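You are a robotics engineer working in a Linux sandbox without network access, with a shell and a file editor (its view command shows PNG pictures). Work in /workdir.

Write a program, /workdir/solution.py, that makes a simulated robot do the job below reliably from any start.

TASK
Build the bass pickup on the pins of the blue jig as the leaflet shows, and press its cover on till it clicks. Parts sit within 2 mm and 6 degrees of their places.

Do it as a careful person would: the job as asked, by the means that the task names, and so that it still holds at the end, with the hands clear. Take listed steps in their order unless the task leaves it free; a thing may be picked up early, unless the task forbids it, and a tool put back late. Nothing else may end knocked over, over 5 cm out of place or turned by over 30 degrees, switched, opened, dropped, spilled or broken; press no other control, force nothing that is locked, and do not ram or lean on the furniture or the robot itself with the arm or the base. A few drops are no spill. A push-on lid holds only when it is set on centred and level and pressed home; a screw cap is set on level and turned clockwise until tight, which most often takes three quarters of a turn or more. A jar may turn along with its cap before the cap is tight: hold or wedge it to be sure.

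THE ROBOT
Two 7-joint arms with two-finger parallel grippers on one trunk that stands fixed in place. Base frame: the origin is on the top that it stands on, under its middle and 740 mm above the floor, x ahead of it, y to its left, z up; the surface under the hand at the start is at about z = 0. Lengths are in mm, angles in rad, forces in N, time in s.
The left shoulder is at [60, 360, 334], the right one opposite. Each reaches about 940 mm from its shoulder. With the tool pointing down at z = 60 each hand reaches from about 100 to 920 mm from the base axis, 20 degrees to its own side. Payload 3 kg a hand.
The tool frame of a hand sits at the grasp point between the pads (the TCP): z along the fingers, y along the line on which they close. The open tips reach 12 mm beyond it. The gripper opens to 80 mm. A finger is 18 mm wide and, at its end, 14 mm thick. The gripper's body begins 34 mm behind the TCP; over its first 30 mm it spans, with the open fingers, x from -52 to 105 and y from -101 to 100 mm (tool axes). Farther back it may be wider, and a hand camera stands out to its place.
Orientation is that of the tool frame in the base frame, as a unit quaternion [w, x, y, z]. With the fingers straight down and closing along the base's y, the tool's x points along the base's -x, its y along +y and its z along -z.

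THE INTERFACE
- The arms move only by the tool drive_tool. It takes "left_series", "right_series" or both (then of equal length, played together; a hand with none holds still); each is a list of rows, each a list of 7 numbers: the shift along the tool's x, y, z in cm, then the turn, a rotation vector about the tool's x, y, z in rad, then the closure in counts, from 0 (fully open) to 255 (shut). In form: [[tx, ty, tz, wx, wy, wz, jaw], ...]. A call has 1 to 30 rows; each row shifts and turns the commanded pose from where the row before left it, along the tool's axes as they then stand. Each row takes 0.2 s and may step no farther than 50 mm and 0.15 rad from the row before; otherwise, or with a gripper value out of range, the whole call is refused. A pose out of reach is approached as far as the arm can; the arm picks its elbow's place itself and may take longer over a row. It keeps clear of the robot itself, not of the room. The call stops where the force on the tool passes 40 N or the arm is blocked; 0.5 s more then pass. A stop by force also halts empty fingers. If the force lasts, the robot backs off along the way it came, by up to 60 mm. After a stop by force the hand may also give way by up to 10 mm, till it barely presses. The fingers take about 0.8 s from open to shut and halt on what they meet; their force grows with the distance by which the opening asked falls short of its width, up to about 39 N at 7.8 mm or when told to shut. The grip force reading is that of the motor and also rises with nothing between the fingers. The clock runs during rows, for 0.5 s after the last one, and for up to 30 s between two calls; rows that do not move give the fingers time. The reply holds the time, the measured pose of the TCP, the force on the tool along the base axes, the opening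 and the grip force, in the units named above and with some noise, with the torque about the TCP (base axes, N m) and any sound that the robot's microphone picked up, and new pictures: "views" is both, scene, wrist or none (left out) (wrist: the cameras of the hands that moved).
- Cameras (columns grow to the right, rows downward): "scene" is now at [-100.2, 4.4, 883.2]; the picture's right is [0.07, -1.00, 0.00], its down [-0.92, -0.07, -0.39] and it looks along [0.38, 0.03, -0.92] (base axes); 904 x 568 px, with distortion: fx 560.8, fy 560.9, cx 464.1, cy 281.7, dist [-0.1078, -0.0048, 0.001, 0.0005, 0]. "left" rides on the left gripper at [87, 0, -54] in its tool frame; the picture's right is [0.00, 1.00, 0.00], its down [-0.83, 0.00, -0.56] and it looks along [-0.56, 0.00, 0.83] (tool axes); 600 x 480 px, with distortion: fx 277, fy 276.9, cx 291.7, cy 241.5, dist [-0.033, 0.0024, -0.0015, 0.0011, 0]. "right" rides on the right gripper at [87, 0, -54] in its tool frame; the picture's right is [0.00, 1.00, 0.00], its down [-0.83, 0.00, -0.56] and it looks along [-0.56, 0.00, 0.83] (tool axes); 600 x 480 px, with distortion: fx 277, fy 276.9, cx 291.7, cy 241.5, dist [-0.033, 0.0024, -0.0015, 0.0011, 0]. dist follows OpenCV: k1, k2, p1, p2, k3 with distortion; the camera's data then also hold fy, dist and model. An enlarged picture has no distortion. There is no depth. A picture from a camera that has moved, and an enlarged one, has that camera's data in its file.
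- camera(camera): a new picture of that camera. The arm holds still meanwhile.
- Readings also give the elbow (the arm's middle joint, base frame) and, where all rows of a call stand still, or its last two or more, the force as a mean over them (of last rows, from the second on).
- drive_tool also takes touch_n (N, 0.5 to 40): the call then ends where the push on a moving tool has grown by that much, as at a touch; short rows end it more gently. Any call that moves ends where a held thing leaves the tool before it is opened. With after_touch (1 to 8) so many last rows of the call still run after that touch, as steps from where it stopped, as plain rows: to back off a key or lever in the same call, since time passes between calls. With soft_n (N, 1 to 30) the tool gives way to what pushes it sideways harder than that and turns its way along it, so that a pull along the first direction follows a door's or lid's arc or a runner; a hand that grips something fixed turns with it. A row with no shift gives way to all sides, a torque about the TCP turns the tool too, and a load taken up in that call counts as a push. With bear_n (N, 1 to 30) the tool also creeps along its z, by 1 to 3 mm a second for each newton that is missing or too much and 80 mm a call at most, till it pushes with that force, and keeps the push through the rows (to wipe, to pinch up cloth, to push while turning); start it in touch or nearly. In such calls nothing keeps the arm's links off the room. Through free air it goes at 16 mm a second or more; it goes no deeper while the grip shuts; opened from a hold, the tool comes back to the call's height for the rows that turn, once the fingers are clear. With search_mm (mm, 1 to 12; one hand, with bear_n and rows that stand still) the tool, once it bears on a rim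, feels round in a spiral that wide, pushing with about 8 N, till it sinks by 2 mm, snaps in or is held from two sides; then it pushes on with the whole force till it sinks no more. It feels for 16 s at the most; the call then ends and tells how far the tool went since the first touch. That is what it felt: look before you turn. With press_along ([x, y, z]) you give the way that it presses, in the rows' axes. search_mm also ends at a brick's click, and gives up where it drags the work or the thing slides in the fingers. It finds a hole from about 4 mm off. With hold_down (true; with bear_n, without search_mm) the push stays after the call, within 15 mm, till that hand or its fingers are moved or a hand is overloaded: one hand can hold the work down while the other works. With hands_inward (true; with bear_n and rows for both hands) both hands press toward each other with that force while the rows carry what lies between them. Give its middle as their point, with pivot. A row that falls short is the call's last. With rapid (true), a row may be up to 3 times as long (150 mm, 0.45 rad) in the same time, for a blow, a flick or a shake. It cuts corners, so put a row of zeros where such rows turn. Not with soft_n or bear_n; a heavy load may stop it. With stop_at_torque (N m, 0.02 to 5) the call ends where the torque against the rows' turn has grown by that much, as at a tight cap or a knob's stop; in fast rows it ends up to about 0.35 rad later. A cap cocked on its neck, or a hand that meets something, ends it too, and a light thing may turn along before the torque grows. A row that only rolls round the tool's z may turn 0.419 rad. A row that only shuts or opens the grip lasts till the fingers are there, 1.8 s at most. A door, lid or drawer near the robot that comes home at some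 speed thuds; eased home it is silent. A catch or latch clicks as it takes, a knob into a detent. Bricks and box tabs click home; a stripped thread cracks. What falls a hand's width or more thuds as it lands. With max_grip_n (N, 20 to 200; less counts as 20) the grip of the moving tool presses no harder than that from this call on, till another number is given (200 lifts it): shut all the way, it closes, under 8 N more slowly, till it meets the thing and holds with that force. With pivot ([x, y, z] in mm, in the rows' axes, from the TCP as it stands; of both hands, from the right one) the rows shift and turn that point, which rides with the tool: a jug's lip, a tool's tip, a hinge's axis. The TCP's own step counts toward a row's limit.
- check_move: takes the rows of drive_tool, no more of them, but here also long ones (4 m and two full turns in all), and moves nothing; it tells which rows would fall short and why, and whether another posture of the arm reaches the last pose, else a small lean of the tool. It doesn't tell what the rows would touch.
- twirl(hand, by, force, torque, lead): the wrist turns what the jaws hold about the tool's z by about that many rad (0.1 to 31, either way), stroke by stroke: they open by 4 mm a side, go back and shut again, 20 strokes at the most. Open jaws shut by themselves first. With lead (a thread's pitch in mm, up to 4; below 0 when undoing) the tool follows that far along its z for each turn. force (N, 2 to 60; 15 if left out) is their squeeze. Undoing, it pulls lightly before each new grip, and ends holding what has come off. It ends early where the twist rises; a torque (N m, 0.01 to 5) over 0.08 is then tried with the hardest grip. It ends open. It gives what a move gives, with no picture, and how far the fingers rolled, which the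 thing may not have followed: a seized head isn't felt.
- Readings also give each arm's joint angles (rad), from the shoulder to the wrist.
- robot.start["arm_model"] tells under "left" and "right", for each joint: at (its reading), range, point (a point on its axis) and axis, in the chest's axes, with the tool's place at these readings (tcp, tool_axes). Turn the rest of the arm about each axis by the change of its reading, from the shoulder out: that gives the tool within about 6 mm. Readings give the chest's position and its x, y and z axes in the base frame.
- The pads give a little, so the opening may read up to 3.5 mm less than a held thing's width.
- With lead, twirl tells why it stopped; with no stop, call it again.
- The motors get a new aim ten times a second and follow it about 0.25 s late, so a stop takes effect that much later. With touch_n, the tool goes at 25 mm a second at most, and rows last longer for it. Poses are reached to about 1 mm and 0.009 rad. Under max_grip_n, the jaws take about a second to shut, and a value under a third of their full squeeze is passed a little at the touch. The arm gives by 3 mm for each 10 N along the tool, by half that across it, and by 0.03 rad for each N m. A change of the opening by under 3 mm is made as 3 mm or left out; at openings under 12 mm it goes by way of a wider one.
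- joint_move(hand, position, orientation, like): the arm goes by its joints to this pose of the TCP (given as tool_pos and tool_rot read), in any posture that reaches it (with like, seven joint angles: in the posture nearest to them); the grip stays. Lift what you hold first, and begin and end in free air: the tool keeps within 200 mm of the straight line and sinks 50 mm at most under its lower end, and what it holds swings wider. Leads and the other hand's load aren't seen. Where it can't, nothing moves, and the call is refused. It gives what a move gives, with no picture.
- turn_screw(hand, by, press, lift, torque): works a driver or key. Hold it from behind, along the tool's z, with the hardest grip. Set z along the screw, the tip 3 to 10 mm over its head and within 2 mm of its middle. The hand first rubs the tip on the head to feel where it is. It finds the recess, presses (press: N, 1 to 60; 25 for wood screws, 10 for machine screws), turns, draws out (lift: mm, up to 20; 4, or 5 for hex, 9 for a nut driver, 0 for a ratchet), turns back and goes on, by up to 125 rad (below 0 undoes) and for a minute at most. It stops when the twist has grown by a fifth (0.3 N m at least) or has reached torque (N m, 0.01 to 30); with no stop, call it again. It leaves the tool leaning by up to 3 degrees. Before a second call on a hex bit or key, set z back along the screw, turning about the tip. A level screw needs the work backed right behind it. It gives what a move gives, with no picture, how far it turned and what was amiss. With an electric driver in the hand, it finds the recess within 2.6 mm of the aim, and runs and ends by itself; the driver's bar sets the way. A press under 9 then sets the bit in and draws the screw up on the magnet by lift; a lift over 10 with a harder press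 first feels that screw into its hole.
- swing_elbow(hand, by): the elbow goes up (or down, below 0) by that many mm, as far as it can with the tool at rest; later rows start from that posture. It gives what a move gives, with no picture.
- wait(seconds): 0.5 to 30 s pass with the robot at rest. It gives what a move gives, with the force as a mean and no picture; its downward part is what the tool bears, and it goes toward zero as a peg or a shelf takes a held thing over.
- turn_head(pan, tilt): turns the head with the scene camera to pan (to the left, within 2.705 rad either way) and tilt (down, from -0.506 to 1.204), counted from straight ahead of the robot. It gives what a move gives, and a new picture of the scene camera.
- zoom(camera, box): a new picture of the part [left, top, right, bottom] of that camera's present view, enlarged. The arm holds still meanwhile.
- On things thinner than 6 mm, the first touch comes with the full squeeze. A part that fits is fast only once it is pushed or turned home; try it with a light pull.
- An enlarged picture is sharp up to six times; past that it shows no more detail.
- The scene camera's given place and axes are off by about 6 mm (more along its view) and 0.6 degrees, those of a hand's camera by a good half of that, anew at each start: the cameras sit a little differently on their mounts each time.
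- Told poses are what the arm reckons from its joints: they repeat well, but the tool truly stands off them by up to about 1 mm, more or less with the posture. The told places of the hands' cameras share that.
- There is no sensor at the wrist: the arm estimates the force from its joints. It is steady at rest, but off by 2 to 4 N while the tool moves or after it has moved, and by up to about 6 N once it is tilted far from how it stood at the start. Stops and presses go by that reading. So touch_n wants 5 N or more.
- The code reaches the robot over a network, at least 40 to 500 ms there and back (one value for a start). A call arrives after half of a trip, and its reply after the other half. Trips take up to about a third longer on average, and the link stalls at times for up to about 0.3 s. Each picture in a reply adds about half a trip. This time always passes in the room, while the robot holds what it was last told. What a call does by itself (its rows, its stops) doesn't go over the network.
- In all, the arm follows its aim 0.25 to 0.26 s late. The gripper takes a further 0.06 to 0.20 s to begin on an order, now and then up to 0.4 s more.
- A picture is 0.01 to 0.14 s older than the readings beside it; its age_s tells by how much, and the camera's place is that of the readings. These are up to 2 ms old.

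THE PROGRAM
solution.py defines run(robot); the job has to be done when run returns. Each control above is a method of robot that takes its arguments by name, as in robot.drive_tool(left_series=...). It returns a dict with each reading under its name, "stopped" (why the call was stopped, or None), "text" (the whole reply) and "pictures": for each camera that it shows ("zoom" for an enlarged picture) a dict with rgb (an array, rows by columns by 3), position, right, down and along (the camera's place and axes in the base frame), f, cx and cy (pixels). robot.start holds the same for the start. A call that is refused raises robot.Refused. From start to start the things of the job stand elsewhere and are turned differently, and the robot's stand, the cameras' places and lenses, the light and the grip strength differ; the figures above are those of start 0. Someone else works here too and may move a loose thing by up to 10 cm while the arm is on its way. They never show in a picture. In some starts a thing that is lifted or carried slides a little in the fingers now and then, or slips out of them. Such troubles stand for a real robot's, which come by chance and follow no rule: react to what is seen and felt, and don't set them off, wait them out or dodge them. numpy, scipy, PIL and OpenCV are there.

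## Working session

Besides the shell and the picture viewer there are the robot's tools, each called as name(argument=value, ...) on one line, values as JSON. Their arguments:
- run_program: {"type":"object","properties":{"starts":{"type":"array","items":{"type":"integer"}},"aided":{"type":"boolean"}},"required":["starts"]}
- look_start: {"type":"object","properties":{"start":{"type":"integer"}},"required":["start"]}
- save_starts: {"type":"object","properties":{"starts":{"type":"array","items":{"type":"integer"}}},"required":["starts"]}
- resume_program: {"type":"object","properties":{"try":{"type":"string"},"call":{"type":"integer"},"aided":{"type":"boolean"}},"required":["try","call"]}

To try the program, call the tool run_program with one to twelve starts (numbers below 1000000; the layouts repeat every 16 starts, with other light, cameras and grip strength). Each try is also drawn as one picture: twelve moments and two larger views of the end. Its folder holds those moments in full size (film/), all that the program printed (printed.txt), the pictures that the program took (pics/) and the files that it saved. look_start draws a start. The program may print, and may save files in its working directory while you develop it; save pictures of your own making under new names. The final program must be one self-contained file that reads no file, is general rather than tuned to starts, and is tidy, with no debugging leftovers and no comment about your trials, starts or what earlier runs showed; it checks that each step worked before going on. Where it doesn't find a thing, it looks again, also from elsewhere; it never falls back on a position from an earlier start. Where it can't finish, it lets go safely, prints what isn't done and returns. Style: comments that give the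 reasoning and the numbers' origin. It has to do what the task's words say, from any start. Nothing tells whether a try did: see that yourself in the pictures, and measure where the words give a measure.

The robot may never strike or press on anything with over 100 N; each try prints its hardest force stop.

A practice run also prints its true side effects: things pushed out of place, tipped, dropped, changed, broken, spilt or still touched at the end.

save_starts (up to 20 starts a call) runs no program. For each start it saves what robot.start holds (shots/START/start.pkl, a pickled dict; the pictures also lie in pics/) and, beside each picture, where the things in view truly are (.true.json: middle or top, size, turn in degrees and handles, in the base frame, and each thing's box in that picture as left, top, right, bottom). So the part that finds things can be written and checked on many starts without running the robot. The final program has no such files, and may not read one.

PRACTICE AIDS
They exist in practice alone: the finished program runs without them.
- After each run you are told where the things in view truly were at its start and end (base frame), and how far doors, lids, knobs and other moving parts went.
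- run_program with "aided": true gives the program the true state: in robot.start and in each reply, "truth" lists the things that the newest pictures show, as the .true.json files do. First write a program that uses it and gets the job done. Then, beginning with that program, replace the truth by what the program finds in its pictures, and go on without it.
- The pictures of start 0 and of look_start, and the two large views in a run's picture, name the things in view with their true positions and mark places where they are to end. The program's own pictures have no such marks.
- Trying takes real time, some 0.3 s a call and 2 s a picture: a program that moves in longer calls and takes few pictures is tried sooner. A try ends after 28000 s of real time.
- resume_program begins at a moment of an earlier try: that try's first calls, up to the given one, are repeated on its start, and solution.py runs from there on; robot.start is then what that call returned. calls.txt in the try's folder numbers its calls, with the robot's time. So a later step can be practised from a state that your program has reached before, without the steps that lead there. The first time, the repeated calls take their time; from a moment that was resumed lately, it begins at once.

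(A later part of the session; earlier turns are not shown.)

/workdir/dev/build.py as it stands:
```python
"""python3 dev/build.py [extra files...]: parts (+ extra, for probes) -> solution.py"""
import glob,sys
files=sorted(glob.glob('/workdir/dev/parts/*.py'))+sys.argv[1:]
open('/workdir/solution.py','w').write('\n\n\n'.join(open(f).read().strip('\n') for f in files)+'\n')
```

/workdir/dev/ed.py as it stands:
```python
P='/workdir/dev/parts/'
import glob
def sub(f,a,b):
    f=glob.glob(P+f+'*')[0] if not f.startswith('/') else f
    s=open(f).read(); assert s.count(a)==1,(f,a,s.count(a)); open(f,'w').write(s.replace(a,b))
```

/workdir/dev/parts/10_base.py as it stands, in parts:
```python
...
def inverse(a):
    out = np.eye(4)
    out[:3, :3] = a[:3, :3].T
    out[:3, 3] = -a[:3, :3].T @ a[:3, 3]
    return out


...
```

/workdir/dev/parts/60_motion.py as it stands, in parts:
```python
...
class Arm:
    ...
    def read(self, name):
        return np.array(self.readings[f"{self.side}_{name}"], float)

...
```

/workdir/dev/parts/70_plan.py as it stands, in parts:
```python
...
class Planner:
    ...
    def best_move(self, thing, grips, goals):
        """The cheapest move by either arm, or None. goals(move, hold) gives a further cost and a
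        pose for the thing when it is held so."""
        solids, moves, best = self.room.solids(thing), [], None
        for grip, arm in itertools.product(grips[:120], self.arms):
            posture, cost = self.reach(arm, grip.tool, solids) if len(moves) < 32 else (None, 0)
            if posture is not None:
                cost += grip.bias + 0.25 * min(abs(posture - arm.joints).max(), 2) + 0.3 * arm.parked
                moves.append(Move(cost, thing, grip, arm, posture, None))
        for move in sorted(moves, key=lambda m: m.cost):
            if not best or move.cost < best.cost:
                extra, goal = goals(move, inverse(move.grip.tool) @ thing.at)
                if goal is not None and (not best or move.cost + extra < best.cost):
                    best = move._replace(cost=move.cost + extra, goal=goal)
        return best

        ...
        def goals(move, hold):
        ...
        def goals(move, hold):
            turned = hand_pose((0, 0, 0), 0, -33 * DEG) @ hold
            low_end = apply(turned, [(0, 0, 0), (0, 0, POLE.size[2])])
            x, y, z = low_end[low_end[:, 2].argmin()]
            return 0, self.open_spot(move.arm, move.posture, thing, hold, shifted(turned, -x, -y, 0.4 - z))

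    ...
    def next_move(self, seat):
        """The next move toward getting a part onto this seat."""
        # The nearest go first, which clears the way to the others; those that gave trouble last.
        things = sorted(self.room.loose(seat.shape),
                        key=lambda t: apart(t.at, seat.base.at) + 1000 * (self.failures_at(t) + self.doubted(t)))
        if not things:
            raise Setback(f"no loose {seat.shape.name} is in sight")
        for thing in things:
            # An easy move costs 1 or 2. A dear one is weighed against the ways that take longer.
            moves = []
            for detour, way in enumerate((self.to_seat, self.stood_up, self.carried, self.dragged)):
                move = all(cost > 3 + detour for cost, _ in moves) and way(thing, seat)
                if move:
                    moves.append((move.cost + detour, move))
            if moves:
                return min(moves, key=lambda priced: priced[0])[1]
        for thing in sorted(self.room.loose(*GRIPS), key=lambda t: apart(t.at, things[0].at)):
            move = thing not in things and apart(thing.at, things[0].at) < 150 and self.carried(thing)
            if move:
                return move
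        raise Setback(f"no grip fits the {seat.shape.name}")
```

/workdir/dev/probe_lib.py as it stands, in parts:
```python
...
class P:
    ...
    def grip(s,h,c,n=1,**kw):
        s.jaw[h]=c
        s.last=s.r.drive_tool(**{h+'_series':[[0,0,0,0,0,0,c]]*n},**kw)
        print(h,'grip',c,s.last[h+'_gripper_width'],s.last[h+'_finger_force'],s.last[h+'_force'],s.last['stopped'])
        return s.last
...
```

```bash
cd /workdir && cat dev/parts/60_motion.py dev/parts/40_arm.py
```

```text
# ---------------------------------------------------------------- moving an arm
class Setback(Exception):
    """A step did not work out; the job goes on from what a new look shows."""


# Where the robot says a hand camera rides, in the tool's axes.
CAMERA = pose((86.65, 0, -53.65), (0, 0, 90 * DEG)) @ pose(turn=(-34.2 * DEG, 0, 0))
# Folded up over its own side of the table, an arm hides little and is out of the other's way.
PARKED = np.array([0, -0.5, 0, 2.3, 0, 1.34, 0])
HOVER = 40.0
# The most that each joint turns in one joint_move (rad), so that it keeps to the checked route.
STRIDES = np.array([0.8, 0.8, 0.8, 0.8, 1.2, 1.2, 2.5])
RANDOM = np.random.default_rng(0)


class Arm:
    """One arm with its hand, its camera, and what it holds."""

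    def __init__(self, robot, side, room, readings):
        self.robot, self.side, self.room, self.readings = robot, side, room, readings
        self.model = Kinematics(side, robot.start)
        self.other = None
        self.aim = self.tool              # the commanded pose, from which the next row counts
        self.opening = 80.0               # as commanded
        self.mount = np.eye(4)            # from the told camera to the true one
        self.clicked = False              # a click was heard since the last thing was taken up
        self.held = self.hold = None      # a thing, and its pose in the tool's axes
        self.span = self.rest = None      # the opening on it, and how it stood on its ground

    def read(self, name):
        return np.array(self.readings[f"{self.side}_{name}"], float)

    @property
    def tool(self):
        return pose(self.read("tool_pos"), Rotation.from_quat(np.roll(self.read("tool_rot"), -1)).as_rotvec())

    @property
    def joints(self):
        return self.read("joint angles")

    @property
    def width(self):
        return float(self.read("gripper_width"))

    @property
    def parked(self):
        return abs(self.joints - PARKED).max() < 0.05

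    def note(self, reply):
        self.readings.update(reply)
        self.clicked |= any(line.startswith("heard") and ("snap" in line or "click" in line)
                            for line in reply["text"].splitlines())
        thing = self.held
        if thing:
            thing.at = self.tool @ self.hold
            if self.width < self.span - 2.5:
                self.held, self.aim = None, self.tool
                self.room.lose(thing)
                raise Setback(f"the {thing.shape.name} slipped out of the fingers")
        return reply

    def take_up(self, thing):
        self.held, self.hold, self.clicked = thing, inverse(self.tool) @ thing.at, False
        self.span, self.rest = self.width, inverse(thing.ground) @ thing.at

    def let_go(self, play):
        """Open by so much more than the part's width; the pads have given by about 1 mm."""
        self.held = None
        self.set_opening(self.span + 1 + play)

    # ---- straight moves
    def rows(self, legs):
        """Rows through legs of (pose, mm a row); a row turns by 0.01 rad for each of those mm."""
        rows, at, jaw = [], self.aim, round(255 * (1 - self.opening / 80))
        for goal, pace in legs:
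            shift, turn = goal[:3, 3] - at[:3, 3], between(at, goal)[3:]
            count = int(max(np.linalg.norm(shift), 100 * np.linalg.norm(turn)) / pace - 0.01) + 1
            for i in range(count):
                local = shift @ (at @ pose(turn=turn * i / count))[:3, :3]
                rows.append([*(local / count / 10).tolist(), *(turn / count).tolist(), jaw])
            at = goal
        return rows

    def drive(self, *legs, **options):
        """Move along the legs. The reply's "stopped" tells whether something ended it early."""
        rows, path = self.rows(legs), [self.aim] + [goal for goal, _ in legs]
        for first in range(0, len(rows), 30):
            reply = self.note(self.robot.drive_tool(**{self.side + "_series": rows[first:first + 30]}, **options))
            if reply["stopped"]:
                break
        # After a touch the next row counts from the path, as far along as the tool got; after
        # any other stop or a press, from where the tool is.
        self.aim, tool = path[-1], self.tool
        if "row's line" in (reply["stopped"] or ""):
            line = [blend(a, b, share) for a, b in zip(path, path[1:]) for share in np.linspace(0, 1, 200)]
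            self.aim = min(line, key=lambda at: np.linalg.norm(at[:3, 3] - tool[:3, 3]))
        elif reply["stopped"] or "bear_n" in options:
            self.aim = tool
        return reply

    def rise(self):
        """Straight up by HOVER, gently at first."""
        if self.drive((shifted(self.aim, z=6), 3), (shifted(self.aim, z=HOVER), 12))["stopped"]:
            raise Setback("the hand is caught")

    def can_drive(self, *poses):
        text = self.robot.check_move(**{self.side + "_series": self.rows([(at, np.inf) for at in poses])})["text"]
        return "fall short" not in text

    def set_opening(self, opening):
        self.opening = float(np.clip(opening, 0, 80))
        if abs(self.opening - self.width) > 1:
            self.drive((self.aim, 1))

    # ---- postures and paths
    def self_gaps(self, joints, other_joints):
        return self.model.clearance(joints, np.hstack(self.other.model.spheres(other_joints))[0])

    def tool_boxes(self):
        boxes = finger_boxes(self.width)
        if self.held:
            corners = self.held.corners(self.hold)
            boxes = np.vstack([boxes, [[corners.min(0), corners.max(0)]]])
        return boxes

    def room_gaps(self, joints, solids):
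        return solids.ball_gaps(np.hstack(self.model.spheres(joints)[1:]))

    def strain(self, joints):
        """How awkward postures are: the robot steers its rows toward an upright elbow, and cannot
        follow them well near the end of a joint; it refuses a wrist rolled over and bent back."""
        return (abs(joints[:, 2]) + 0.6 * abs(joints[:, 4]) + 0.15 * abs(joints[:, 0])
                + 4 * (abs(joints[:, 4]) > 1.4) * (joints[:, 5] < 0.05)
                + 6 * np.maximum(0.3 - self.model.slack(joints), 0))

    def best_postures(self, poses, solids):
        """Clear postures for a series of nearby poses, each next to the one before, and their
        cost; None if there are none."""
        chain = cost = None
        for at in poses:
            joints = self.model.postures(at)
            if len(joints):
                own = self.self_gaps(joints, PARKED)
                joints, own = joints[own > SELF_GAP], own[own > SELF_GAP]
            if len(joints):
                room = self.room_gaps(joints, solids)
                extra = self.strain(joints) + np.interp(own, (20, 28, 45), (2.5, 0.8, 0)) + 0.1 * np.maximum(12 - room, 0)
                joints, extra = joints[room > 3], extra[room > 3]
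            if not len(joints):
                return None
            if chain is None:
                chain, cost = joints[:, None], extra
                continue
            change = abs(joints[:, None] - chain[:, -1]).max(2)
            total = cost + np.where(change < 0.6, change, np.inf)
            chain, cost = np.concatenate([chain[total.argmin(1)], joints[:, None]], 1), total.min(1) + extra
        return (chain[cost.argmin()], cost.min() / len(poses)) if np.isfinite(cost.min()) else None

    def margins(self, joints, solids):
        """By how much each posture is clearer than a passing arm needs to be: (postures, 3)."""
        origins, axes = self.model.frames(joints)
        tools = np.tile(np.eye(4), (len(joints), 1, 1))
        tools[:, :3, :3], tools[:, :3, 3] = axes[6], origins[6]
        return np.c_[self.self_gaps(joints, self.other.joints) - SELF_GAP - 10,
                     self.room_gaps(joints, solids) - 20,
                     solids.box_gaps(tools, self.tool_boxes()) - 15]

    def route(self, goal, refused):
        """A short chain of postures to the goal whose straight joint moves are clear: a lazy
        search through the two ends lifted, and more and more postures drawn round them."""
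        # Kept 15 mm over a floor at 15, the hand also clears parts that were moved unseen.
        solids, start = self.room.solids(self.held, floor=15), self.joints
        nodes = [start, goal]
        for end, lift in itertools.product((start, goal), (35, 100)):
            near = self.model.postures(shifted(self.model.tool(end), z=lift))
            if len(near):
                nodes.append(near[abs(near - end).max(1).argmin()])
        # An end may be closer to things than a passing arm should be; no closer, then, near it.
        allowed = np.minimum(self.margins(np.array([start, goal]), solids), 0) - 1
        known = {}

        def clear(a, b):
            if not any(abs(np.r_[a, b] - move).max() < 0.1 for move in refused):
                line = np.linspace(a, b, int(abs(b - a).max() / 0.04) + 2)
                near = np.clip(2 - 3 * abs(line[:, None] - np.array([start, goal])).max(2), 0, 1)
                return (self.margins(line, solids) > (near[..., None] * allowed).min(1)).all()

        for spread in (0, 0.2, 0.4, 0.6, 0.9):
            if spread:
                drawn = RANDOM.dirichlet((0.6, 0.6, 0.6), 60) @ [start, goal, PARKED]
                drawn = np.clip(drawn + spread * RANDOM.normal(size=drawn.shape), *(self.model.limits.T + (0.1, -0.1)).T)
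                nodes += list(drawn[(self.margins(drawn, solids) > 0).all(1)][:25])
            lengths = 0.3 + np.linalg.norm((np.array(nodes)[:, None] - nodes) * (2, 2, 1.5, 2, 1, 1, 0.5), axis=2)
            for _ in range(150):
                for (i, j), good in known.items():
                    lengths[i, j] *= bool(good)
                before = dijkstra(lengths, indices=0, return_predecessors=True)[1]
                if before[1] < 0:
                    break
                path = [1]
                while path[0]:
                    path.insert(0, before[path[0]])
                for i, j in zip(path, path[1:]):
                    if (i, j) not in known:
                        known[i, j] = clear(nodes[i], nodes[j])
                    if not known[i, j]:
                        break
                else:
                    return [nodes[i] for i in path[1:]]
        raise Setback("no clear way for the arm")

    def travel(self, goal):
        """Go to a posture by the joints. joint_move knows nothing of the room and picks its own
        way, so it gets short pieces of a checked route."""
        refused = []
        while abs(goal - self.joints).max() > 0.03:
            if len(refused) == 7:
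                raise Setback("the robot finds no way there")
            for node in self.route(goal, refused):
                start = self.joints
                pieces = np.linspace(start, node, int((abs(node - start) / STRIDES).max()) + 2)[1:]
                if not all(map(self.stride, pieces)):
                    refused.append(np.r_[start, node])
                    break
            else:
                return

    def stride(self, joints):
        """Go one piece of a route, if the robot will. Right beside the robot joint_move may
        refuse what rows along the same line can do."""
        goal = self.model.tool(joints)
        try:
            reply = self.note(self.robot.joint_move(
                hand=self.side, position=goal[:3, 3].tolist(), like=joints.tolist(),
                orientation=np.roll(Rotation.from_matrix(goal[:3, :3]).as_quat(), 1).tolist()))
            self.aim = self.tool if reply["stopped"] else goal
        except self.robot.Refused:
            line = [self.model.tool(step) for step in np.linspace(self.joints, joints, 7)[1:]]
            if not self.can_drive(*line):
                return False
            reply = self.drive(*[(at, 12) for at in line])
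        if reply["stopped"]:
            raise Setback(f"the arm was stopped on its way: {reply['stopped']}")
        return True

    # ---- the hand's camera
    def look(self, points, border=8.0):
        """An enlarged view of these points and border mm round them."""
        camera = self.tool @ CAMERA @ self.mount
        local = apply(inverse(camera), points)
        local[:, 2] = np.maximum(local[:, 2], 10)
        lens = self.robot.start["pictures"][self.side]
        size = np.array(lens["rgb"].shape[1::-1])
        uv, pad = local[:, :2] / local[:, 2:] * lens["f"] + (lens["cx"], lens["cy"]), border * lens["f"] / local[:, 2:]
        low, high = (uv - pad).min(0), (uv + pad).max(0)
        # Past six times a picture gains nothing.
        span = size * np.clip(((high - low) / size).max(), 1 / 6, 1)
        corner = np.clip((low + high - span) / 2, 0, size - span)
        picture = self.robot.zoom(camera=self.side, box=[*corner.tolist(), *(corner + span).tolist()])["pictures"]["zoom"]
        # The picture's axes are told more finely than the tool's; its place is taken from the
        # tool's, so that both share one error.
        camera = told_camera(picture)
        camera[:3, 3] = self.read("tool_pos") + camera[:3, :3] @ CAMERA[:3, :3].T @ CAMERA[:3, 3]
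        view = View(picture, camera @ self.mount)
        view.tool = camera @ inverse(CAMERA)
        return view

# ---------------------------------------------------------------- the arms' geometry
# Link lengths are those of robot.start["arm_model"] with every joint at zero; the left arm is
# the mirror image of the right one.
UPPER_ARM, FOREARM, WRIST = np.array([82.5, 0, 316]), np.array([-82.5, 0, 384]), np.array([-88., 0, 207])
SHOULDERS = {"left": np.array([60., 360, 334]), "right": np.array([60., -360, 334])}


def beads(*runs):
    """Spheres [x, y, z, radius], strung along runs of (from, to, radius, count)."""
    return np.array([[*p, radius] for a, b, radius, count in runs for p in np.linspace(a, b, count)])


# The links as spheres, each in the axes that follow joint 1, 2 ... 7, sized from pictures of the
# arm. The last set is the gripper about the TCP; its two small beads stand for the corners that
# reach x = -52 and, at the camera, x = 105, both 44 mm behind the TCP.
LINKS = [beads(((0, -72, 0), (0, 0, -110), 57, 3)),
         beads(((0, 72, 0), (0, 0, 130), 57, 3), ((0, 0, 0), (0, 0, 0), 57, 1)),
         beads(((0, 0, 200), (82, 55, 316), 57, 3)),
         beads(((0, -55, 0), (-82, 0, 110), 57, 3), ((0, 0, 0), (0, 0, 0), 57, 1)),
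         beads(((0, 0, -225), (0, 0, -185), 56, 2), ((0, 45, -140), (0, 82, 0), 47, 4)),
         beads(((0, 0, 0), (-45, 0, 0), 52, 2), ((-88, 0, -40), (-88, 0, 65), 46, 3)),
         beads(((0, -76, -62), (0, 76, -62), 28, 7), ((0, -72, -94), (0, 72, -94), 32, 6),
               ((-39, 0, -57), (-39, 0, -57), 16, 1), ((86, 0, -62), (86, 0, -62), 24, 1),
               ((55, 0, -80), (55, 0, -125), 28, 2))]
OPEN_TIPS = beads(((0, -58, 6), (0, 58, 6), 5, 2))
# What never moves: the head's mast with its foot and bracket, and the arms' bases.
MAST = beads(((0, 0, 22), (0, 0, 22), 57, 1), ((0, 0, 65), (0, 0, 65), 45, 1),
             ((58, -14, 97), (-90, -14, 97), 21, 7), ((58, 14, 97), (-90, 14, 97), 21, 7),
             ((0, 0, 130), (-60, 0, 900), 30, 22))
BASES = np.vstack([beads(((x, y, 10), (x, y, 80), 72, 3), ((x, y, 120), (x, y, 230), 63, 4),
                         ((x - 40, y - 50, 15), (x - 40, y + 50, 15), 48, 2),
                         ((x - 50, y, 60), (x - 90, y, 50), 72, 2)) for x, y, _ in SHOULDERS.values()])
COLUMNS = np.array([(0, 0)] + [shoulder[:2] for shoulder in SHOULDERS.values()])
# An arm keeps SELF_GAP mm from the robot. check_move shows that the robot itself wants 35 mm
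# round the bases; the slim mast may be passed at 7.
SELF_GAP = 20.0
KEEP_OFF = np.vstack([MAST - (0, 0, 0, 13), BASES + (0, 0, 0, 15)])


def gaps(a, b):
    """Least gap between the spheres of each set in a (sets, n, 4) and those of b."""
    b = np.broadcast_to(b, (len(a),) + b.shape[-2:])
    square = ((a[..., :3] ** 2).sum(-1)[:, :, None] + (b[..., :3] ** 2).sum(-1)[:, None]
              - 2 * a[..., :3] @ b[..., :3].transpose(0, 2, 1))
    return (np.sqrt(np.maximum(square, 0)) - a[..., 3, None] - b[:, None, :, 3]).min((1, 2))


class Kinematics:
    """Where one arm's links are for given joint angles, and the reverse."""

    def __init__(self, side, start):
        self.shoulder = SHOULDERS[side]
        mirror = -1 if side == "left" else 1
        self.signs = np.array([mirror, 1] * 3 + [mirror])
        self.limits = np.array(start["arm_model"][side]["range"]).T
        self.links = [link * (1, mirror, 1, 1) for link in LINKS]

    def frames(self, joints):
        """Origin and axes after each joint, for a stack of postures."""
        angles = np.atleast_2d(joints) * self.signs
        axes = list(itertools.accumulate((spin(2 - i % 2, angles[:, i]) for i in range(7)), np.matmul))
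        shoulder = np.tile(self.shoulder, (len(angles), 1))
        elbow = shoulder + axes[2] @ UPPER_ARM
        wrist = elbow + axes[3] @ FOREARM
        return [shoulder] * 3 + [elbow, wrist, wrist, wrist + axes[5] @ WRIST], axes

    def tool(self, joints):
        origins, axes = self.frames(joints)
        out = pose(origins[6][0])
        out[:3, :3] = axes[6][0]
        return out

    def spheres(self, joints, *on_hand):
        """For each link, its spheres in the base frame: (postures, n, 4)."""
        out = []
        for origin, axes, link in zip(*self.frames(joints), self.links[:6] + [np.vstack([self.links[6], *on_hand])]):
            centres = origin[:, None] + link[:, :3] @ axes.transpose(0, 2, 1)
            out.append(np.dstack([centres, np.tile(link[:, 3], (len(origin), 1))]))
        return out

    def postures(self, tool, rolls=None):
        """All postures that reach a pose. Once the last joint is chosen, the rest follows in
        closed form, two ways at the wrist and two at the shoulder."""
        if rolls is None:
            outward = tool[:3, :3].T @ (tool[:3, 3] - self.shoulder - WRIST[2] * tool[:3, 2])
            normal = np.cross(outward, tool[2, :3])       # the roll that keeps the elbow upright
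            rolls = np.arctan2(normal[0], normal[1]) + np.arange(0, 360, 5) * DEG
        else:
            rolls = rolls * self.signs[6]
        sixth = tool[:3, :3] @ spin(2, -rolls)
        back = self.shoulder - (tool[:3, 3] - sixth @ WRIST)
        a, b = np.linalg.norm(UPPER_ARM), np.linalg.norm(FOREARM)
        bend = ((back ** 2).sum(1) - a * a - b * b) / (2 * a * b)
        straight = np.arctan2(UPPER_ARM[0], UPPER_ARM[2]) - np.arctan2(FOREARM[0], FOREARM[2])
        q4 = straight + np.arccos(np.clip(bend, -1, 1))
        u = -(spin(1, -q4) @ UPPER_ARM + FOREARM)
        v = np.einsum("nji,nj->ni", sixth, back)
        sine = -v[:, 1] / u[:, 0]
        good = (abs(bend) < 1) & (abs(sine) < 1)
        rolls, sixth, q4, u, v, sine = (x[good] for x in (rolls, sixth, q4, u, v, sine))
        found = []
        for q5 in (np.arcsin(sine), np.pi - np.arcsin(sine)):
            q6 = np.arctan2(u[:, 0] * np.cos(q5), u[:, 2]) - np.arctan2(v[:, 0], v[:, 2])
            third = sixth @ spin(1, -q6) @ spin(2, -q5) @ spin(1, -q4)
            for s in SIDES:
                found.append(np.c_[np.arctan2(s * third[:, 1, 2], s * third[:, 0, 2]),
                                   s * np.arccos(np.clip(third[:, 2, 2], -1, 1)),
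                                   np.arctan2(s * third[:, 2, 1], -s * third[:, 2, 0]), q4, q5, q6, rolls])
        middle = self.limits.mean(0)
        joints = middle + wrap(np.vstack(found) * self.signs - middle)
        return joints[self.slack(joints) > 0.03]

    def slack(self, joints):
        """How far the nearest joint is from its end."""
        return np.minimum(joints - self.limits[0], self.limits[1] - joints).min(-1)

    def clearance(self, joints, other):
        """Least gap to the robot itself; other holds the spheres of the other arm."""
        links = self.spheres(joints, OPEN_TIPS)
        return np.minimum.reduce([gaps(np.hstack(links[2:]), np.vstack([KEEP_OFF, other])),
                                  gaps(np.hstack(links[4:]), np.hstack(links[:2])),
                                  gaps(links[6], np.hstack(links[2:4] + [links[4][:, :4]]))])
```

```bash
cd /workdir && python3 - <<'E'
exec(open('/workdir/dev/ed.py').read())
sub('70','''        """The cheapest move by either arm, or None. goals(move, hold) gives a further cost and a
        pose for the thing when it is held so."""
        solids, moves, best = self.room.solids(thing), [], None
''','''        """The cheapest move by either arm, or None. goals(move, hold) gives a further cost and a
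        pose for the thing when it is held so; the move's own cost is that of getting at it."""
        solids, moves, best, least = self.room.solids(thing), [], None, np.inf
''')
sub('70','''            if not best or move.cost < best.cost:
                extra, goal = goals(move, inverse(move.grip.tool) @ thing.at)
                if goal is not None and (not best or move.cost + extra < best.cost):
                    best = move._replace(cost=move.cost + extra, goal=goal)
''','''            if move.cost < least:
                extra, goal = goals(move, inverse(move.grip.tool) @ thing.at)
                if goal is not None and move.cost + extra < least:
                    best, least = move._replace(goal=goal), move.cost + extra
''')
sub('70','''            # An easy move costs 1 or 2. A dear one is weighed against the ways that take longer.
            moves = []
            for detour, way in enumerate((self.to_seat, self.stood_up, self.carried, self.dragged)):
                move = all(cost > 3 + detour for cost, _ in moves) and way(thing, seat)
''','''            # An easy grip costs 1 or 2, a leaning one 1 more. A dear one is weighed against detours.
            moves = []
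            for detour, way in ((0, self.to_seat), (-1, self.stood_up), (2, self.carried), (3, self.dragged)):
                move = all(cost > 2 + detour for cost, _ in moves) and way(thing, seat)
''')
E
python3 dev/build.py dev/spy.py; nproc
for n in 16 17 18 19 20 21 22 23 24 25 26 27 28 29 30 31; do echo $n; done | xargs -P 4 -I{} sh -c "timeout 500 python3 dev/s5.py {} 2>&1 | sed -E 's/ [bsmcp][LR][0-9.]+//g; s/yaw -?[0-9]+ fix.*//' | head -12 > /tmp/s5_{}.txt"; cat /tmp/s5_{16..31}.txt | cut -c1-130
```

```text
2
0 21s 
     <magnet [ 493. -178.]: DRAG z7 right lean -8 cost 1.6 to [ 438. -182.] tilt 0 1s> 
     <pole [  78. -246.]: carry right lean 60 cost 5.0 to [237.  -9.] tilt 0 5s> 
1 18s 
     <spacer [ 510. -105.]: DRAG z9 left lean -25 cost 2.5 to [ 440. -107.] tilt 0 0s> 
     <cover [462. 162.]: DRAG z6 left lean -0 cost 1.0 to [437. 159.] tilt 0 2s> 
2 15s 
     <<no loose pole is in sight 0s>>
3 23s 
     <pole [126. -32.]: carry left lean -28 cost 2.0 to [326.  92.] tilt 0 4s> 
     <pole [ 373. -219.] LYING: carry left lean 51 cost 4.3 to [326.  92.] tilt 6 1s> 
4 44s 
     <magnet [ 490. -251.]: DRAG z7 right lean -8 cost 1.2 to [ 435. -253.] tilt 0 2s> 
     <coil [461. 147.]: DRAG z6 left lean -0 cost 0.7 to [436. 143.] tilt 0 2s> 
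     <pole [ 127. -199.]: carry left lean -15 cost 1.5 to [336.  97.] tilt 0 7s> 
     <pole [  62. -168.]: carry left lean -15 cost 3.0 to [336.  97.] tilt 0 7s> 
     <cover [ 257. -136.]: carry left lean -0 cost 1.1 to [336.  97.] tilt 0 2s> 
5 30s 
     <spacer [ 457. -216.]: carry right lean 15 cost 1.9 to [204.  97.] tilt 0 2s> 
     <pole [ 205. -325.]: carry left lean -28 cost 2.1 to [276. 121.] tilt 0 4s> 
6 48s 
     <magnet [ 159. -475.]: carry right lean 45 cost 3.0 to [310. -70.] tilt 0 2s> 
     <pole [ 282. -398.]: carry left lean -0 cost 4.4 to [310.  74.] tilt 0 9s> 
     <pole [ 149. -413.]: carry right lean 60 cost 4.2 to [310. -70.] tilt 0 3s> 
     <pole [ 539. -664.]: carry right lean 45 cost 2.4 to [ 262. -118.] tilt 0 4s> 
     <cover [ 476. -203.]: DRAG z12 right lean -0 cost 2.2 to [ 421. -202.] tilt 0 1s> 
7 25s 
     <spacer [ 488. -123.]: DRAG z6 right lean -0 cost 1.0 to [ 449. -116.] tilt 0 1s> 
     <magnet [ 481. -236.]: carry right lean 51 cost 2.6 to [159.  68.] tilt 0 1s> 
8 25s 
     <spacer [ 459. -272.]: carry right lean -0 cost 1.4 to [210. -18.] tilt 0 3s> 
     <pole [ 123. -105.] LYING: carry right lean 51 cost 2.9 to [234. -66.] tilt 6 0s> 
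     <cover [474.  37.]: DRAG z7 left lean -8 cost 1.5 to [434.  41.] tilt 0 2s> 
9 26s 
     <spacer [ 494. -172.]: DRAG z8 right lean -16 cost 1.7 to [ 441. -188.] tilt 0 1s> 
     <pole [ 202. -320.]: carry left lean -28 cost 2.2 to [298. 127.] tilt 0 3s> 
10 29s 
     <spacer [ 481. -177.]: DRAG z6 right lean -0 cost 0.8 to [ 443. -190.] tilt 0 1s> 
     <magnet [ 245. -390.]: DRAG z9 left lean -25 cost 2.7 to [ 269. -383.] tilt 0 2s> 
     <pole [111. -46.]: carry left lean -28 cost 2.3 to [291. 117.] tilt 0 4s> 
     <pole [ 149. -258.]: carry left lean -28 cost 2.7 to [291. 117.] tilt 0 4s> 
11 25s 
     <magnet [  71. -124.]: carry left lean 30 cost 2.4 to [175. 157.] tilt 0 2s> 
     <cover [403. -12.]: DRAG z6 right lean -0 cost 0.7 to [378. -14.] tilt 0 1s> 
12 26s 
     <pole [ 426. -169.] LYING: carry right lean -0 cost 0.9 to [ 244. -117.] tilt 90 3s> 
     <pole [ 255. -111.] LYING: carry right lean 51 cost 2.7 to [279. -87.] tilt 6 1s> 
     <<no loose pole is in sight 0s>> 
     <<no loose pole is in sight 0s>> 
     <<no loose pole is in sight 0s>>
13 32s 
     <magnet [ 55. -94.]: carry left lean 15 cost 4.0 to [322.  82.] tilt 0 2s> 
     <pole [ 294. -339.] LYING: carry left lean 15 cost 1.6 to [336. 184.] tilt 90 3s> 
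     <pole [  40. -114.] LYING: carry left lean 55 cost 5.7 to [214. 250.] tilt 90 3s> 
     <pole [346. 178.] LYING: carry right lean -0 cost 1.1 to [120. -80.] tilt 90 2s> 
     <pole [130. -86.] LYING: carry left lean 51 cost 3.0 to [298.  82.] tilt 6 0s> 
     <pole [226. 250.] LYING: carry left lean 51 cost 2.7 to [298.  82.] tilt 6 0s> 
14 17s
15 14s 
     <spacer [473. -43.]: DRAG z6 right lean -0 cost 0.7 to [448. -45.] tilt 0 1s> 
```

```bash
cd /workdir && cat dev/parts/50_room.py dev/parts/55_survey.py; cat dev/spy.py
```

```text
# ---------------------------------------------------------------- what the hands must keep off
LEVEL = np.eye(4)


def lying(shape):
    """The pose of a part that has fallen on its side, from the spot under its middle."""
    _, width, height = shape.size
    if shape is POLE:
        return pose((-height / 2, 0, width / 2), (0, 90 * DEG, 0))
    return pose((0, height / 2, width / 2), (90 * DEG, 0, 0))


class Thing:
    """A thing in the room."""

    def __init__(self, shape, at):
        self.shape, self.at = shape, at
        self.support = 0.0                # how well its outline matched when it was last measured
        self.exact = False                # a hand's camera has measured it from close by
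        self.fitted = False               # it is the jig, or sits at its place on it
        self.perched = False              # it lies on other things, at any height and tilt

    @property
    def middle(self):
        return apply(self.at, (0, 0, self.shape.size[2] / 2))

    @property
    def upright(self):
        return self.at[2, 2] > 0.7

    @property
    def ground(self):
        """The pose under its middle, in the plane that it rests on."""
        return self.at if self.upright else self.at @ inverse(lying(self.shape))

    def corners(self, at=None):
        box = self.shape.size * (MIRRORS / (2, 2, 1))
        return apply(self.at if at is None else at, np.vstack([box, box * (1, 1, 0)]))

    def overlaps(self, other):
        """Whether its middle lies on the other's ground; two cameras may differ by 10 mm on that."""
        gap = Solids([(other.at, other.shape.boxes, 0)]).ball_gaps(np.array([[[*self.middle[:2], 1, 0]]]))[0]
        return gap < (8 if other.shape is self.shape is POLE else 1.5)

    def measure(self, view, hiders, radius, turn):
        """Look for it within radius and turn, resting as before. Whether it was found."""
        if self.shape is POLE:
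            turn *= 0 if self.upright else 4
        plumb = abs(self.at[2, :3]) > 0.7
        height, tilt, reach = (3, 4, 2.0) if self.perched else (0.5, 0.15, 1.0)
        doubt = np.r_[np.where(plumb, height, 3), np.where(plumb, turn / DEG + 0.01, tilt)]
        guess = sweep(self.shape, self.at, view, hiders, radius, turn)
        at, self.support = fit(self.shape, guess, doubt, [view], hiders, reach)
        # A pole's flanks mirror the table, so less of its outline shows.
        found = self.support > (0.35 if self.shape is POLE else 0.55)
        if found:
            self.at = at
        return found


class Solids:
    """A set of boxes, given as (pose, boxes in its axes, mm to grow them by in plan)."""

    def __init__(self, bodies):
        self.axes = np.array([at[:3, :3] for at, boxes, _ in bodies for _ in boxes])
        self.middles = np.vstack([apply(at, boxes.mean(1)) for at, boxes, _ in bodies])
        self.halves = np.vstack([(boxes[:, 1] - boxes[:, 0]) / 2 + grown * (1 - at[2, :3] ** 2)
                                 for at, boxes, grown in bodies])

    def ball_gaps(self, balls):
        """Least gap to each set of spheres (sets, n, 4)."""
        local = (balls[..., :3] @ self.axes.transpose(1, 0, 2).reshape(3, -1)).reshape(*balls.shape[:2], -1, 3)
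        beyond = abs(local - np.einsum("mi,mij->mj", self.middles, self.axes)) - self.halves
        return (outside(beyond).min(2) - balls[..., 3]).min(1)

    def box_gaps(self, poses, boxes):
        """Least gap to the boxes for each of their poses. It is taken along the axes of either
        box, which may understate the gap but never overstates it."""
        poses = np.reshape(poses, (-1, 4, 4))
        halves = (boxes[:, 1] - boxes[:, 0]) / 2
        turn = poses[:, None, :3, :3].swapaxes(2, 3) @ self.axes
        offset = (self.middles - poses[:, None, :3, 3]) @ poses[:, :3, :3]
        offset = offset[:, :, None] - boxes.mean(1)
        mine = abs(offset) - halves - self.halves[:, None] @ abs(turn).swapaxes(2, 3)
        theirs = abs(offset @ turn) - self.halves[:, None] - halves @ abs(turn)
        return np.maximum(outside(mine), outside(theirs)).min((1, 2))

    def settled(self, spot, length, width):
        """Where a rectangle comes to rest that falls on a level pose: on that plane over all the
        boxes under it which is lowest at its middle."""
        feet = np.array([(x, y, 0) for x in np.linspace(-0.48, 0.48, 15) * length
                         for y in np.linspace(-0.45, 0.45, 3) * width])
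        heights = np.arange(-0.5, 50)
        probes = [(x, y, z, 0) for x, y, _ in apply(spot, feet) for z in heights]
        inside = self.ball_gaps(np.array(probes)[:, None]).reshape(len(feet), -1) < 0
        tops = (inside * (heights + 0.5)).max(1)
        # Nothing stays on a slope of more than 0.8; a narrow thing rolls level instead.
        slopes = [(-0.8, 0.8), (-0.8, 0.8) if width > 10 else (0, 0), (0, None)]
        a, b, z = linprog((0, 0, 1), -(feet + (0, 0, 1)), -tops, bounds=slopes).x
        return spot @ pose((0, 0, z), (np.arctan(b), -np.arctan(a), 0))


def outside(beyond):
    """Signed distance from a box, given how far a point lies beyond its faces along each axis."""
    return np.sqrt((np.maximum(beyond, 0) ** 2).sum(-1)) + np.minimum(beyond.max(-1), 0)


def finger_boxes(inner, outer=None):
    """The room that both fingers take between two openings, in the tool's axes. A finger is 18
    by 14 at its end and thickens from 5 mm behind the TCP."""
    a, b = inner / 2, (inner if outer is None else outer) / 2
    boxes = np.array([[(-9, a, -5), (9, b + 14.5, TIP)], [(-9.5, a + 4, -14), (9.5, b + 19, -5)],
                      [(-10, a + 4, -24), (10, b + 23, -14)], [(-11, a, -36), (11, b + 28, -24)]])
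    return np.vstack([boxes, np.sort(boxes * (1, -1, 1), axis=1)])


TIP = 12.0


def layer(top):
    """A solid that fills everything below this height."""
    return LEVEL, np.array([[(-2000, -2000, -500), (2000, 2000, top)]]), 0


class Room:
    """The things on the table, and the fixtures round them as (pose, boxes, mm they may be off)."""

    def __init__(self):
        self.things, self.fixtures = [], []
        self.fallen = set()               # the shapes of parts that fell out of a hand

    def lose(self, thing):
        self.things = [t for t in self.things if t is not thing]
        self.fallen.add(thing.shape)

    def loose(self, *shapes):
        return [t for t in self.things if t.shape in shapes and not t.fitted]

    def solids(self, *but, floor=-2.5):
        """The table is taken 2.5 mm low: unlike the things on it, its place is sure."""
        return Solids([layer(floor)] + self.fixtures + [(t.at, t.shape.boxes, 0) for t in self.things if t not in but])

    def hiders(self, *but):
        return [(t.at, t.shape.boxes) for t in self.things if t not in but]
# ---------------------------------------------------------------- finding things on the table
CELL = 1.5
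# Tones are (mean, spread) of red cast, brightness and blue cast, as logs against the table's
# green. They were measured on each thing's top, and hold under any light and camera.
WOOD, DARK = ((0.38, 0.44, -0.2), (0.08, 0.35, 0.1)), ((0.22, -0.55, 0.16), (0.08, 0.45, 0.08))
STEEL = ((0.23, 0.45, 0.1), (0.07, 0.4, 0.07))
# How a thing may rest on the table: its pose there, its top (length, width, height), its tone.
LOOKS = {JIG: [(LEVEL, (140, 80, 19), ((-0.1, -0.3, 0.65), (0.25, 0.6, 0.22)))],
         BLOCK: [(LEVEL, BLOCK.size, WOOD)],
         COVER: [(LEVEL, COVER.size, ((0.27, 0.65, -0.01), (0.08, 0.35, 0.12)))],
         PLATE: [(LEVEL, (97, 57, 5), ((0.38, 0.45, -0.35), (0.2, 0.7, 0.6)))],
         COIL: [(LEVEL, COIL.size, DARK)], MAGNET: [(LEVEL, MAGNET.size, DARK)],
         SPACER: [(LEVEL, SPACER.size, WOOD)],
         POLE: [(LEVEL, (7, 7, 24), STEEL), (lying(POLE), (22, 7, 8), STEEL)]}


def blobs(mask, size):
    """The parts of a mask that a square of this many mm fits into, with the corners it misses."""
    square, step = (np.ones((int(mm / CELL) | 1,) * 2, np.uint8) for mm in (size, size / 7))
    mask = cv2.medianBlur(np.uint8(mask), 5)
    return cv2.dilate(cv2.morphologyEx(mask, cv2.MORPH_OPEN, square), step) & mask > 0


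class Map:
    """A part of the table from above, made from enlarged views of one camera. Each point is drawn
    where its sight line meets the table. spheres and hiders are the robot's parts in the way."""

    def __init__(self, views, low, high, centre, spheres, hiders=()):
        self.views, self.eye, self.low, self.hiders = views, views[0].eye, np.array(low), list(hiders)
        self.places = np.dstack(np.meshgrid(*map(np.arange, low, high, (CELL, CELL)), 0, indexing="ij"))
        self.tones = np.zeros(self.places.shape, np.float32)
        self.seen = np.zeros(self.places.shape[:2], bool)
        for view in views:
            shown = view.shows(self.places)
            tones = np.log(view.sample(view.rgb, self.places) + np.float32(1))
            tones[..., ::2] -= tones[..., 1:2]
            green = shown & (tones[..., ::2].max(2) < -0.05)
            if green.sum() > 500:
                tones -= np.median(tones[green], axis=0)
                green &= abs(tones[..., ::2]).max(2) < 0.06
                weight, light = (cv2.blur(np.float32(a), (81, 81)) for a in (green, green * tones[..., 1]))
                tones[..., 1] -= light / (weight + 0.01)
                self.tones[shown & ~self.seen] = tones[shown & ~self.seen]
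                self.seen |= shown
        self.bare = self.seen & (abs(self.tones[..., ::2]).max(2) < 0.11)
        rays, robot = np.float32(unit(self.places - self.eye)), np.zeros_like(self.seen)
        for *ball, radius in spheres - (*self.eye, -15):
            if np.linalg.norm(ball) > radius + 30:
                robot |= rays @ np.float32(ball) > np.sqrt(np.dot(ball, ball) - radius ** 2)
        # The spheres are fatter than the robot: small things beside it stay in sight.
        self.seen &= ~(robot & blobs(~self.bare, 27))
        # No loose thing is 130 mm across: what is, is a leaflet, a wall or the floor.
        self.big = blobs(~self.bare, 130) & self.seen
        self.open = self.seen & ~self.big & ~np.maximum.accumulate(self.big & (self.places[..., 0] > 400))
        self.open &= (self.places[..., 0] < 620) & (np.linalg.norm(self.places[..., :2] - centre, axis=2) < 520)

    def cells(self, points):
        """Where the map shows these points."""
        spots = self.eye + (points - self.eye) * self.eye[2] / (self.eye[2] - points[..., 2:])
        return np.int32(np.clip((spots[..., :2] - self.low) / CELL, 0, np.array(self.bare.shape) - 1))

    def is_bare(self, thing):
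        """Whether bare table shows where the thing's top would."""
        return self.bare[tuple(self.cells(np.r_[thing.middle[:2], thing.corners()[:, 2].max()]))]

    def spots(self):
        """Places with 10 mm of bare table round them, on a 24 mm grid, well out from the mast."""
        roomy = (cv2.erode(np.uint8(self.bare), np.ones((15, 15))) > 0) & (self.places[..., 0] > 150)
        return self.places[::16, ::16, :2][roomy[::16, ::16]]

    def candidates(self, top, tone, masks=()):
        """(score, pose) wherever a rectangle of that tone stands out from what is round it, but
        for where the things in masks show."""
        like = np.exp(-(((self.tones - np.float32(tone[0])) / np.float32(tone[1])) ** 2).sum(2) ** 2 / 6) * self.open
        for thing in masks:
            cv2.fillConvexPoly(like, cv2.convexHull(self.cells(thing.corners())[:, ::-1].copy()), 0)
        scale = self.eye[2] / (self.eye[2] - top[2])
        half = np.array(top[:2]) / 2 * scale
        reach = int((np.hypot(*half) + 10) / CELL)
        grid = np.dstack(np.mgrid[-reach:reach + 1, -reach:reach + 1]) * CELL
        yaws, kernels = np.arange(0, np.pi, max(4 / half[0], 5 * DEG) if top[0] > top[1] else np.pi), []
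        for yaw in yaws:
            beyond = abs(grid @ spin(2, yaw)[:2, :2]) - half
            rim = (beyond.max(2) > 3) & (beyond.max(2) < 8)
            inside, ends, sides = beyond.max(2) < 0, rim & (beyond[..., 1] < 0), rim & (beyond[..., 0] < 0)
            kernels.append(inside / inside.sum() - 0.5 * (ends / ends.sum() + sides / sides.sum()))
        patches = cv2.dilate(np.uint8(like > 0.3), np.ones((13, 13)))
        for column, row, columns, rows, _ in cv2.connectedComponentsWithStats(patches)[2][1:]:
            part = np.s_[row:row + rows, column:column + columns]
            if like[part].sum() > 0.15 * inside.sum():
                scores = np.array([cv2.filter2D(like[part], -1, k, borderType=cv2.BORDER_CONSTANT) for k in kernels])
                best = scores.max(0)
                while best.max() > 0.15:
                    i, j = map(int, np.unravel_index(best.argmax(), best.shape))
                    spot = self.eye + (self.places[part][i, j] - self.eye) / scale
                    yield best[i, j], flat(*spot[:2], yaws[scores[:, i, j].argmax()])
                    cv2.circle(best, (j, i), int((half.mean() + 5) / CELL), 0, -1)

    def merit(self, thing, score, hiders):
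        """How well a proposed thing's outline and its tone's score bear it out; above 0 will do."""
        view = max(self.views, key=lambda v: v.shows(thing.corners()).mean() * v.f ** 0.1)
        found = thing.measure(view, hiders, 2 + thing.shape.size.max() / 12, 6 * DEG)
        # A lying pole is little more than a gleam.
        return found * (thing.support + 0.5 * score) - (0.72 if thing.shape is POLE and not thing.upright else 0.9)

    def find(self, counts, known):
        """Up to so many things of each shape, besides the known ones. Tones propose them, and
        their outlines have to bear that out."""
        found = []

        def free(thing):
            return not any(thing.overlaps(other) for other in known + found)

        for shape, count in counts.items():
            hiders, hits = self.hiders + [(t.at, t.shape.boxes) for t in known + found], []
            for rest, top, tone in LOOKS[shape] if count > 0 else ():
                tried = []
                for score, spot in sorted(self.candidates(top, tone), key=lambda c: -c[0]):
                    thing = Thing(shape, spot @ rest)
                    if len(tried) < count + 3 and sum(m > 0.15 for m, _ in tried) < count and free(thing):
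                        tried.append((self.merit(thing, score, hiders), thing))
                hits += tried
            for merit, thing in sorted(hits, key=lambda hit: -hit[0]):
                if count and merit > 0 and free(thing):
                    found.append(thing)
                    count -= 1
        return found

    def find_fallen(self, shape, known):
        """A part that came to rest on its side or on other things, or None. It lies somewhere
        along the sight line to what its tone proposes, and at the height at which it would settle there."""
        looks, (length, width, height), tone = LOOKS[shape], shape.size, LOOKS[shape][0][2]
        if tone is DARK:
            looks = looks + [(lying(shape), (length, height, width), tone)]
        bodies = [(t.at, t.shape.boxes) for t in known]
        solids, best = Solids([layer(0)] + [(*body, 0) for body in bodies]), (0, None)
        for rest, top, _ in looks:
            alike = [t for t in known if LOOKS[t.shape][0][2] is tone]
            for score, spot in sorted(self.candidates(top, tone, alike), key=lambda c: -c[0])[:4]:
                slant = (self.eye - spot[:3, 3])[:2] / self.eye[2]
                for lift in range(0, 48, 4):
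                    ground = solids.settled(shifted(spot, *slant * lift), *top[:2])
                    if abs(ground[2, 3] - lift) < 3:
                        thing = Thing(shape, ground @ rest)
                        thing.perched = ground[2, 3] > 0.5
                        best = max(best, (self.merit(thing, score, self.hiders + bodies), thing), key=lambda b: b[0])
        return best[1]

    def fixtures(self):
        """The leaflets, which lean back by 20 degrees, as slabs that rise from the far end of the
        bare table, and the wall at the table's right end."""
        x, y = self.places[:, 0, 0], self.places[0, :, 1]
        ends = self.big & np.roll(~self.big & self.seen, 3, 0) & (x[:, None] > 350)
        fronts = np.where(ends.any(0), x[ends.argmax(0)], np.inf)
        out = []
        for first in range(0, len(y) - 30, 30):
            front = np.sort(fronts[first:first + 30])[4]
            if np.isfinite(front):
                slab = np.array([[(0, -5, 0), (150, 30 * CELL + 5, 285)]])
                out.append((pose((front, y[first], 0), (0, 20 * DEG, 0)), slab, 3))
        ends = self.big & np.roll(self.bare, -3, 1) & (y < -450)
        if ends.any(1).sum() > 30:
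            wall = np.median(y[ends.argmax(1)][ends.any(1)])
            out.append((np.eye(4), np.array([[(-600, wall - 200, 0), (1000, wall, 1200)]]), 5))
        return out
# ---- DEV ONLY: instrumentation
import pickle, time, sys, traceback
np.set_printoptions(precision=2,suppress=True,linewidth=220)
SPY=dict(n=0,t=0,log=[],quiet=0,rd={})
def p6(a): return np.r_[a[:3,3],Rotation.from_matrix(a[:3,:3]).as_euler('xyz',degrees=True)]
def d6(a,b):
    d=between(a,b); d[3:]/=DEG; return d
_print=print
_spyfile=[]
def print(*a):
    if not _spyfile: _spyfile.append(open('spy.txt','w'))
    _print('[%d %.0fs]'%(SPY['n'],SPY['t']),*a,flush=True,file=_spyfile[0])
    if len(a)==1 and not a[0].startswith(' ') and 'is fitted' not in a[0]: _print('[%d]'%SPY['n'],a[0][:110])
class SpyRobot:
    def __init__(s,r): s.r=r; s.start=r.start; s.Refused=r.Refused
    def __getattr__(s,name):
        def call(**k):
            SPY['n']+=1
            try: r=getattr(s.r,name)(**k)
            except s.r.Refused as e:
                SPY['n']-=1; print('  REFUSED',name,str(e)[:150],k.get('hand'),np.array(SPY['rd'].get(k.get('hand','')+'_joint angles',0)),np.array(k.get('like',0))); raise
            SPY['rd'].update(r)
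            SPY['t']=r.get('time',SPY['t'])
            if 'pictures' in r and 'zoom' in r['pictures']: r['pictures']['zoom']['n']=SPY['n']
            side=k.get('hand') or ('left' if 'left_series' in k else 'right')
            if name=='check_move':
                if 'fall short' in r['text']: print('  check',r['text'][:200])
            elif name!='zoom':
                extra=[l for l in r['text'].split('\n') if l and not l.startswith(('time','left_','right_','chest','head','truth','[','right joints','left joints','stops so far'))]
                if r.get('stopped') or extra or 'bear_n' in k: print('  ',name,side,' / '.join(extra).replace('the force on the tool changed by as much as was asked; the commanded pose now lies on the row','TOUCH')[:330],'F',r[side+'_force'],'w',r[side+'_gripper_width'])
                if 'left the tool' in (r.get('stopped') or ''):
                    SPY['n']+=2; s.r.wait(seconds=1); t=s.r.camera(camera=side); print('  SLIP at',r[side+'_tool_pos'],[(x['name'],x['centre'],x['yaw'],x['tilt']) for x in t.get('truth',[]) if np.hypot(*(np.array(x['centre'])-r[side+'_tool_pos'])[:2])<90])
            return r
        return call
_View=View.__init__
def _vi(s,picture,camera): _View(s,picture,camera); s.n=picture.get('n',0)
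View.__init__=_vi
_fit,_best=fit,best_fit
def _rec(shape,guess,at,sup,views,hiders,doubt):
    who=[f.name for f in traceback.extract_stack() if f.name in('calibrate','find_jig','examine','check_hold','check_base','check_seat','merit')]
    if 'merit' in who or SPY['quiet']: return
    v=views[0]; name=getattr(shape,'name','fingers')
    print('   fit',who[-1] if who else '',name,'pic',v.n,'sup %.2f'%sup,'d',d6(guess,at),'at',p6(at))
    SPY['log'].append(dict(who=who,n=v.n,f=v.f,c=v.centre,pose=v.pose,tool=getattr(v,'tool',None),shape=name,guess=guess,at=at,sup=sup,hiders=list(hiders),doubt=doubt))
def fit(shape,guess,doubt,views,hiders=(),reach=1.5):
    at,sup=_fit(shape,guess,doubt,views,hiders,reach); _rec(shape,guess,at,sup,views,hiders,doubt); return at,sup
def best_fit(shape,guesses,doubt,views,hiders,reach):
    SPY['quiet']+=1
    try: at,sup=_best(shape,guesses,doubt,views,hiders,reach)
    finally: SPY['quiet']-=1
    _rec(shape,guesses[0],at,sup,views,hiders,doubt); return at,sup
def _wrap(cls,name,after):
    f=getattr(cls,name)
    def g(s,*a,**k):
        t0=time.process_time(); r=f(s,*a,**k); after(s,r,time.process_time()-t0,*a,**k); return r
    setattr(cls,name,g)
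_wrap(Planner,'next_move',lambda s,m,dt,seat: print(' PLAN',m.thing.shape.name,m.thing.middle[:2].round(),'' if m.thing.upright else 'LYING','seat' if m.seated else 'carry' if m.grip.width else 'drag',m.arm.side,'lean %.0f'%(np.arcsin(m.grip.tool[2,0])/DEG),'yaw %.0f'%(wrap(yaw_of(m.grip.tool)+np.pi)/DEG),'open %.1f'%m.grip.opening,'cost %.1f'%m.cost,'to',m.goal[:2,3].round(),'q',m.posture,'%.1fs'%dt))
_wrap(Map,'find',lambda s,F,dt,c,k: print(' FIND',{x.name:n for x,n in c.items() if n>0},'->',' '.join('%s%s(%.0f,%.0f|%.0f)'%(f.shape.name[:2],'' if f.upright else 'L',*f.middle[:2],100*f.support) for f in F),'%.1fs'%dt))
def _drv(s,r,dt,*legs,**o):
    if o: print('   drive',o,'off',d6(legs[-1][0],s.tool),'F',s.read('force'),'T',s.read('ft_torque'),'z %.1f'%s.tool[2,3])
_wrap(Arm,'drive',_drv)
_wrap(Arm,'take_up',lambda s,r,dt,t: print('   took',t.shape.name,'w',s.width,'hold',p6(s.hold)))
_wrap(Eyes,'check_seat',lambda s,r,dt,t,seat: print('  SEAT',t.shape.name,r,d6(seat.base.at@pose(seat.place),t.at)))
_wrap(Map,'find_fallen',lambda s,t,dt,shape,k: print(' FALLEN',shape.name,t and (p6(t.at),t.support),'%.1fs'%dt))
_wrap(Eyes,'find_jig',lambda s,r,dt: print(' scene corr',p6(s.scene),'jig',p6(r.at)))
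_nm=Planner.next_move
def _nm2(s,seat):
    try: return _nm(s,seat)
    except Setback as e:
        SPY['lost']=SPY.get('lost',0)+1
        if SPY['lost']>=2: raise Unfinished('DEV '+str(e))
        raise
Planner.next_move=_nm2
_run=run
def run(robot):
    try: _run(SpyRobot(robot))
    except Exception: print(' ',traceback.format_exc()); _print('CRASH',traceback.format_exc()[-350:])
    finally:
        pickle.dump(SPY['log'],open('log.pkl','wb'))
```

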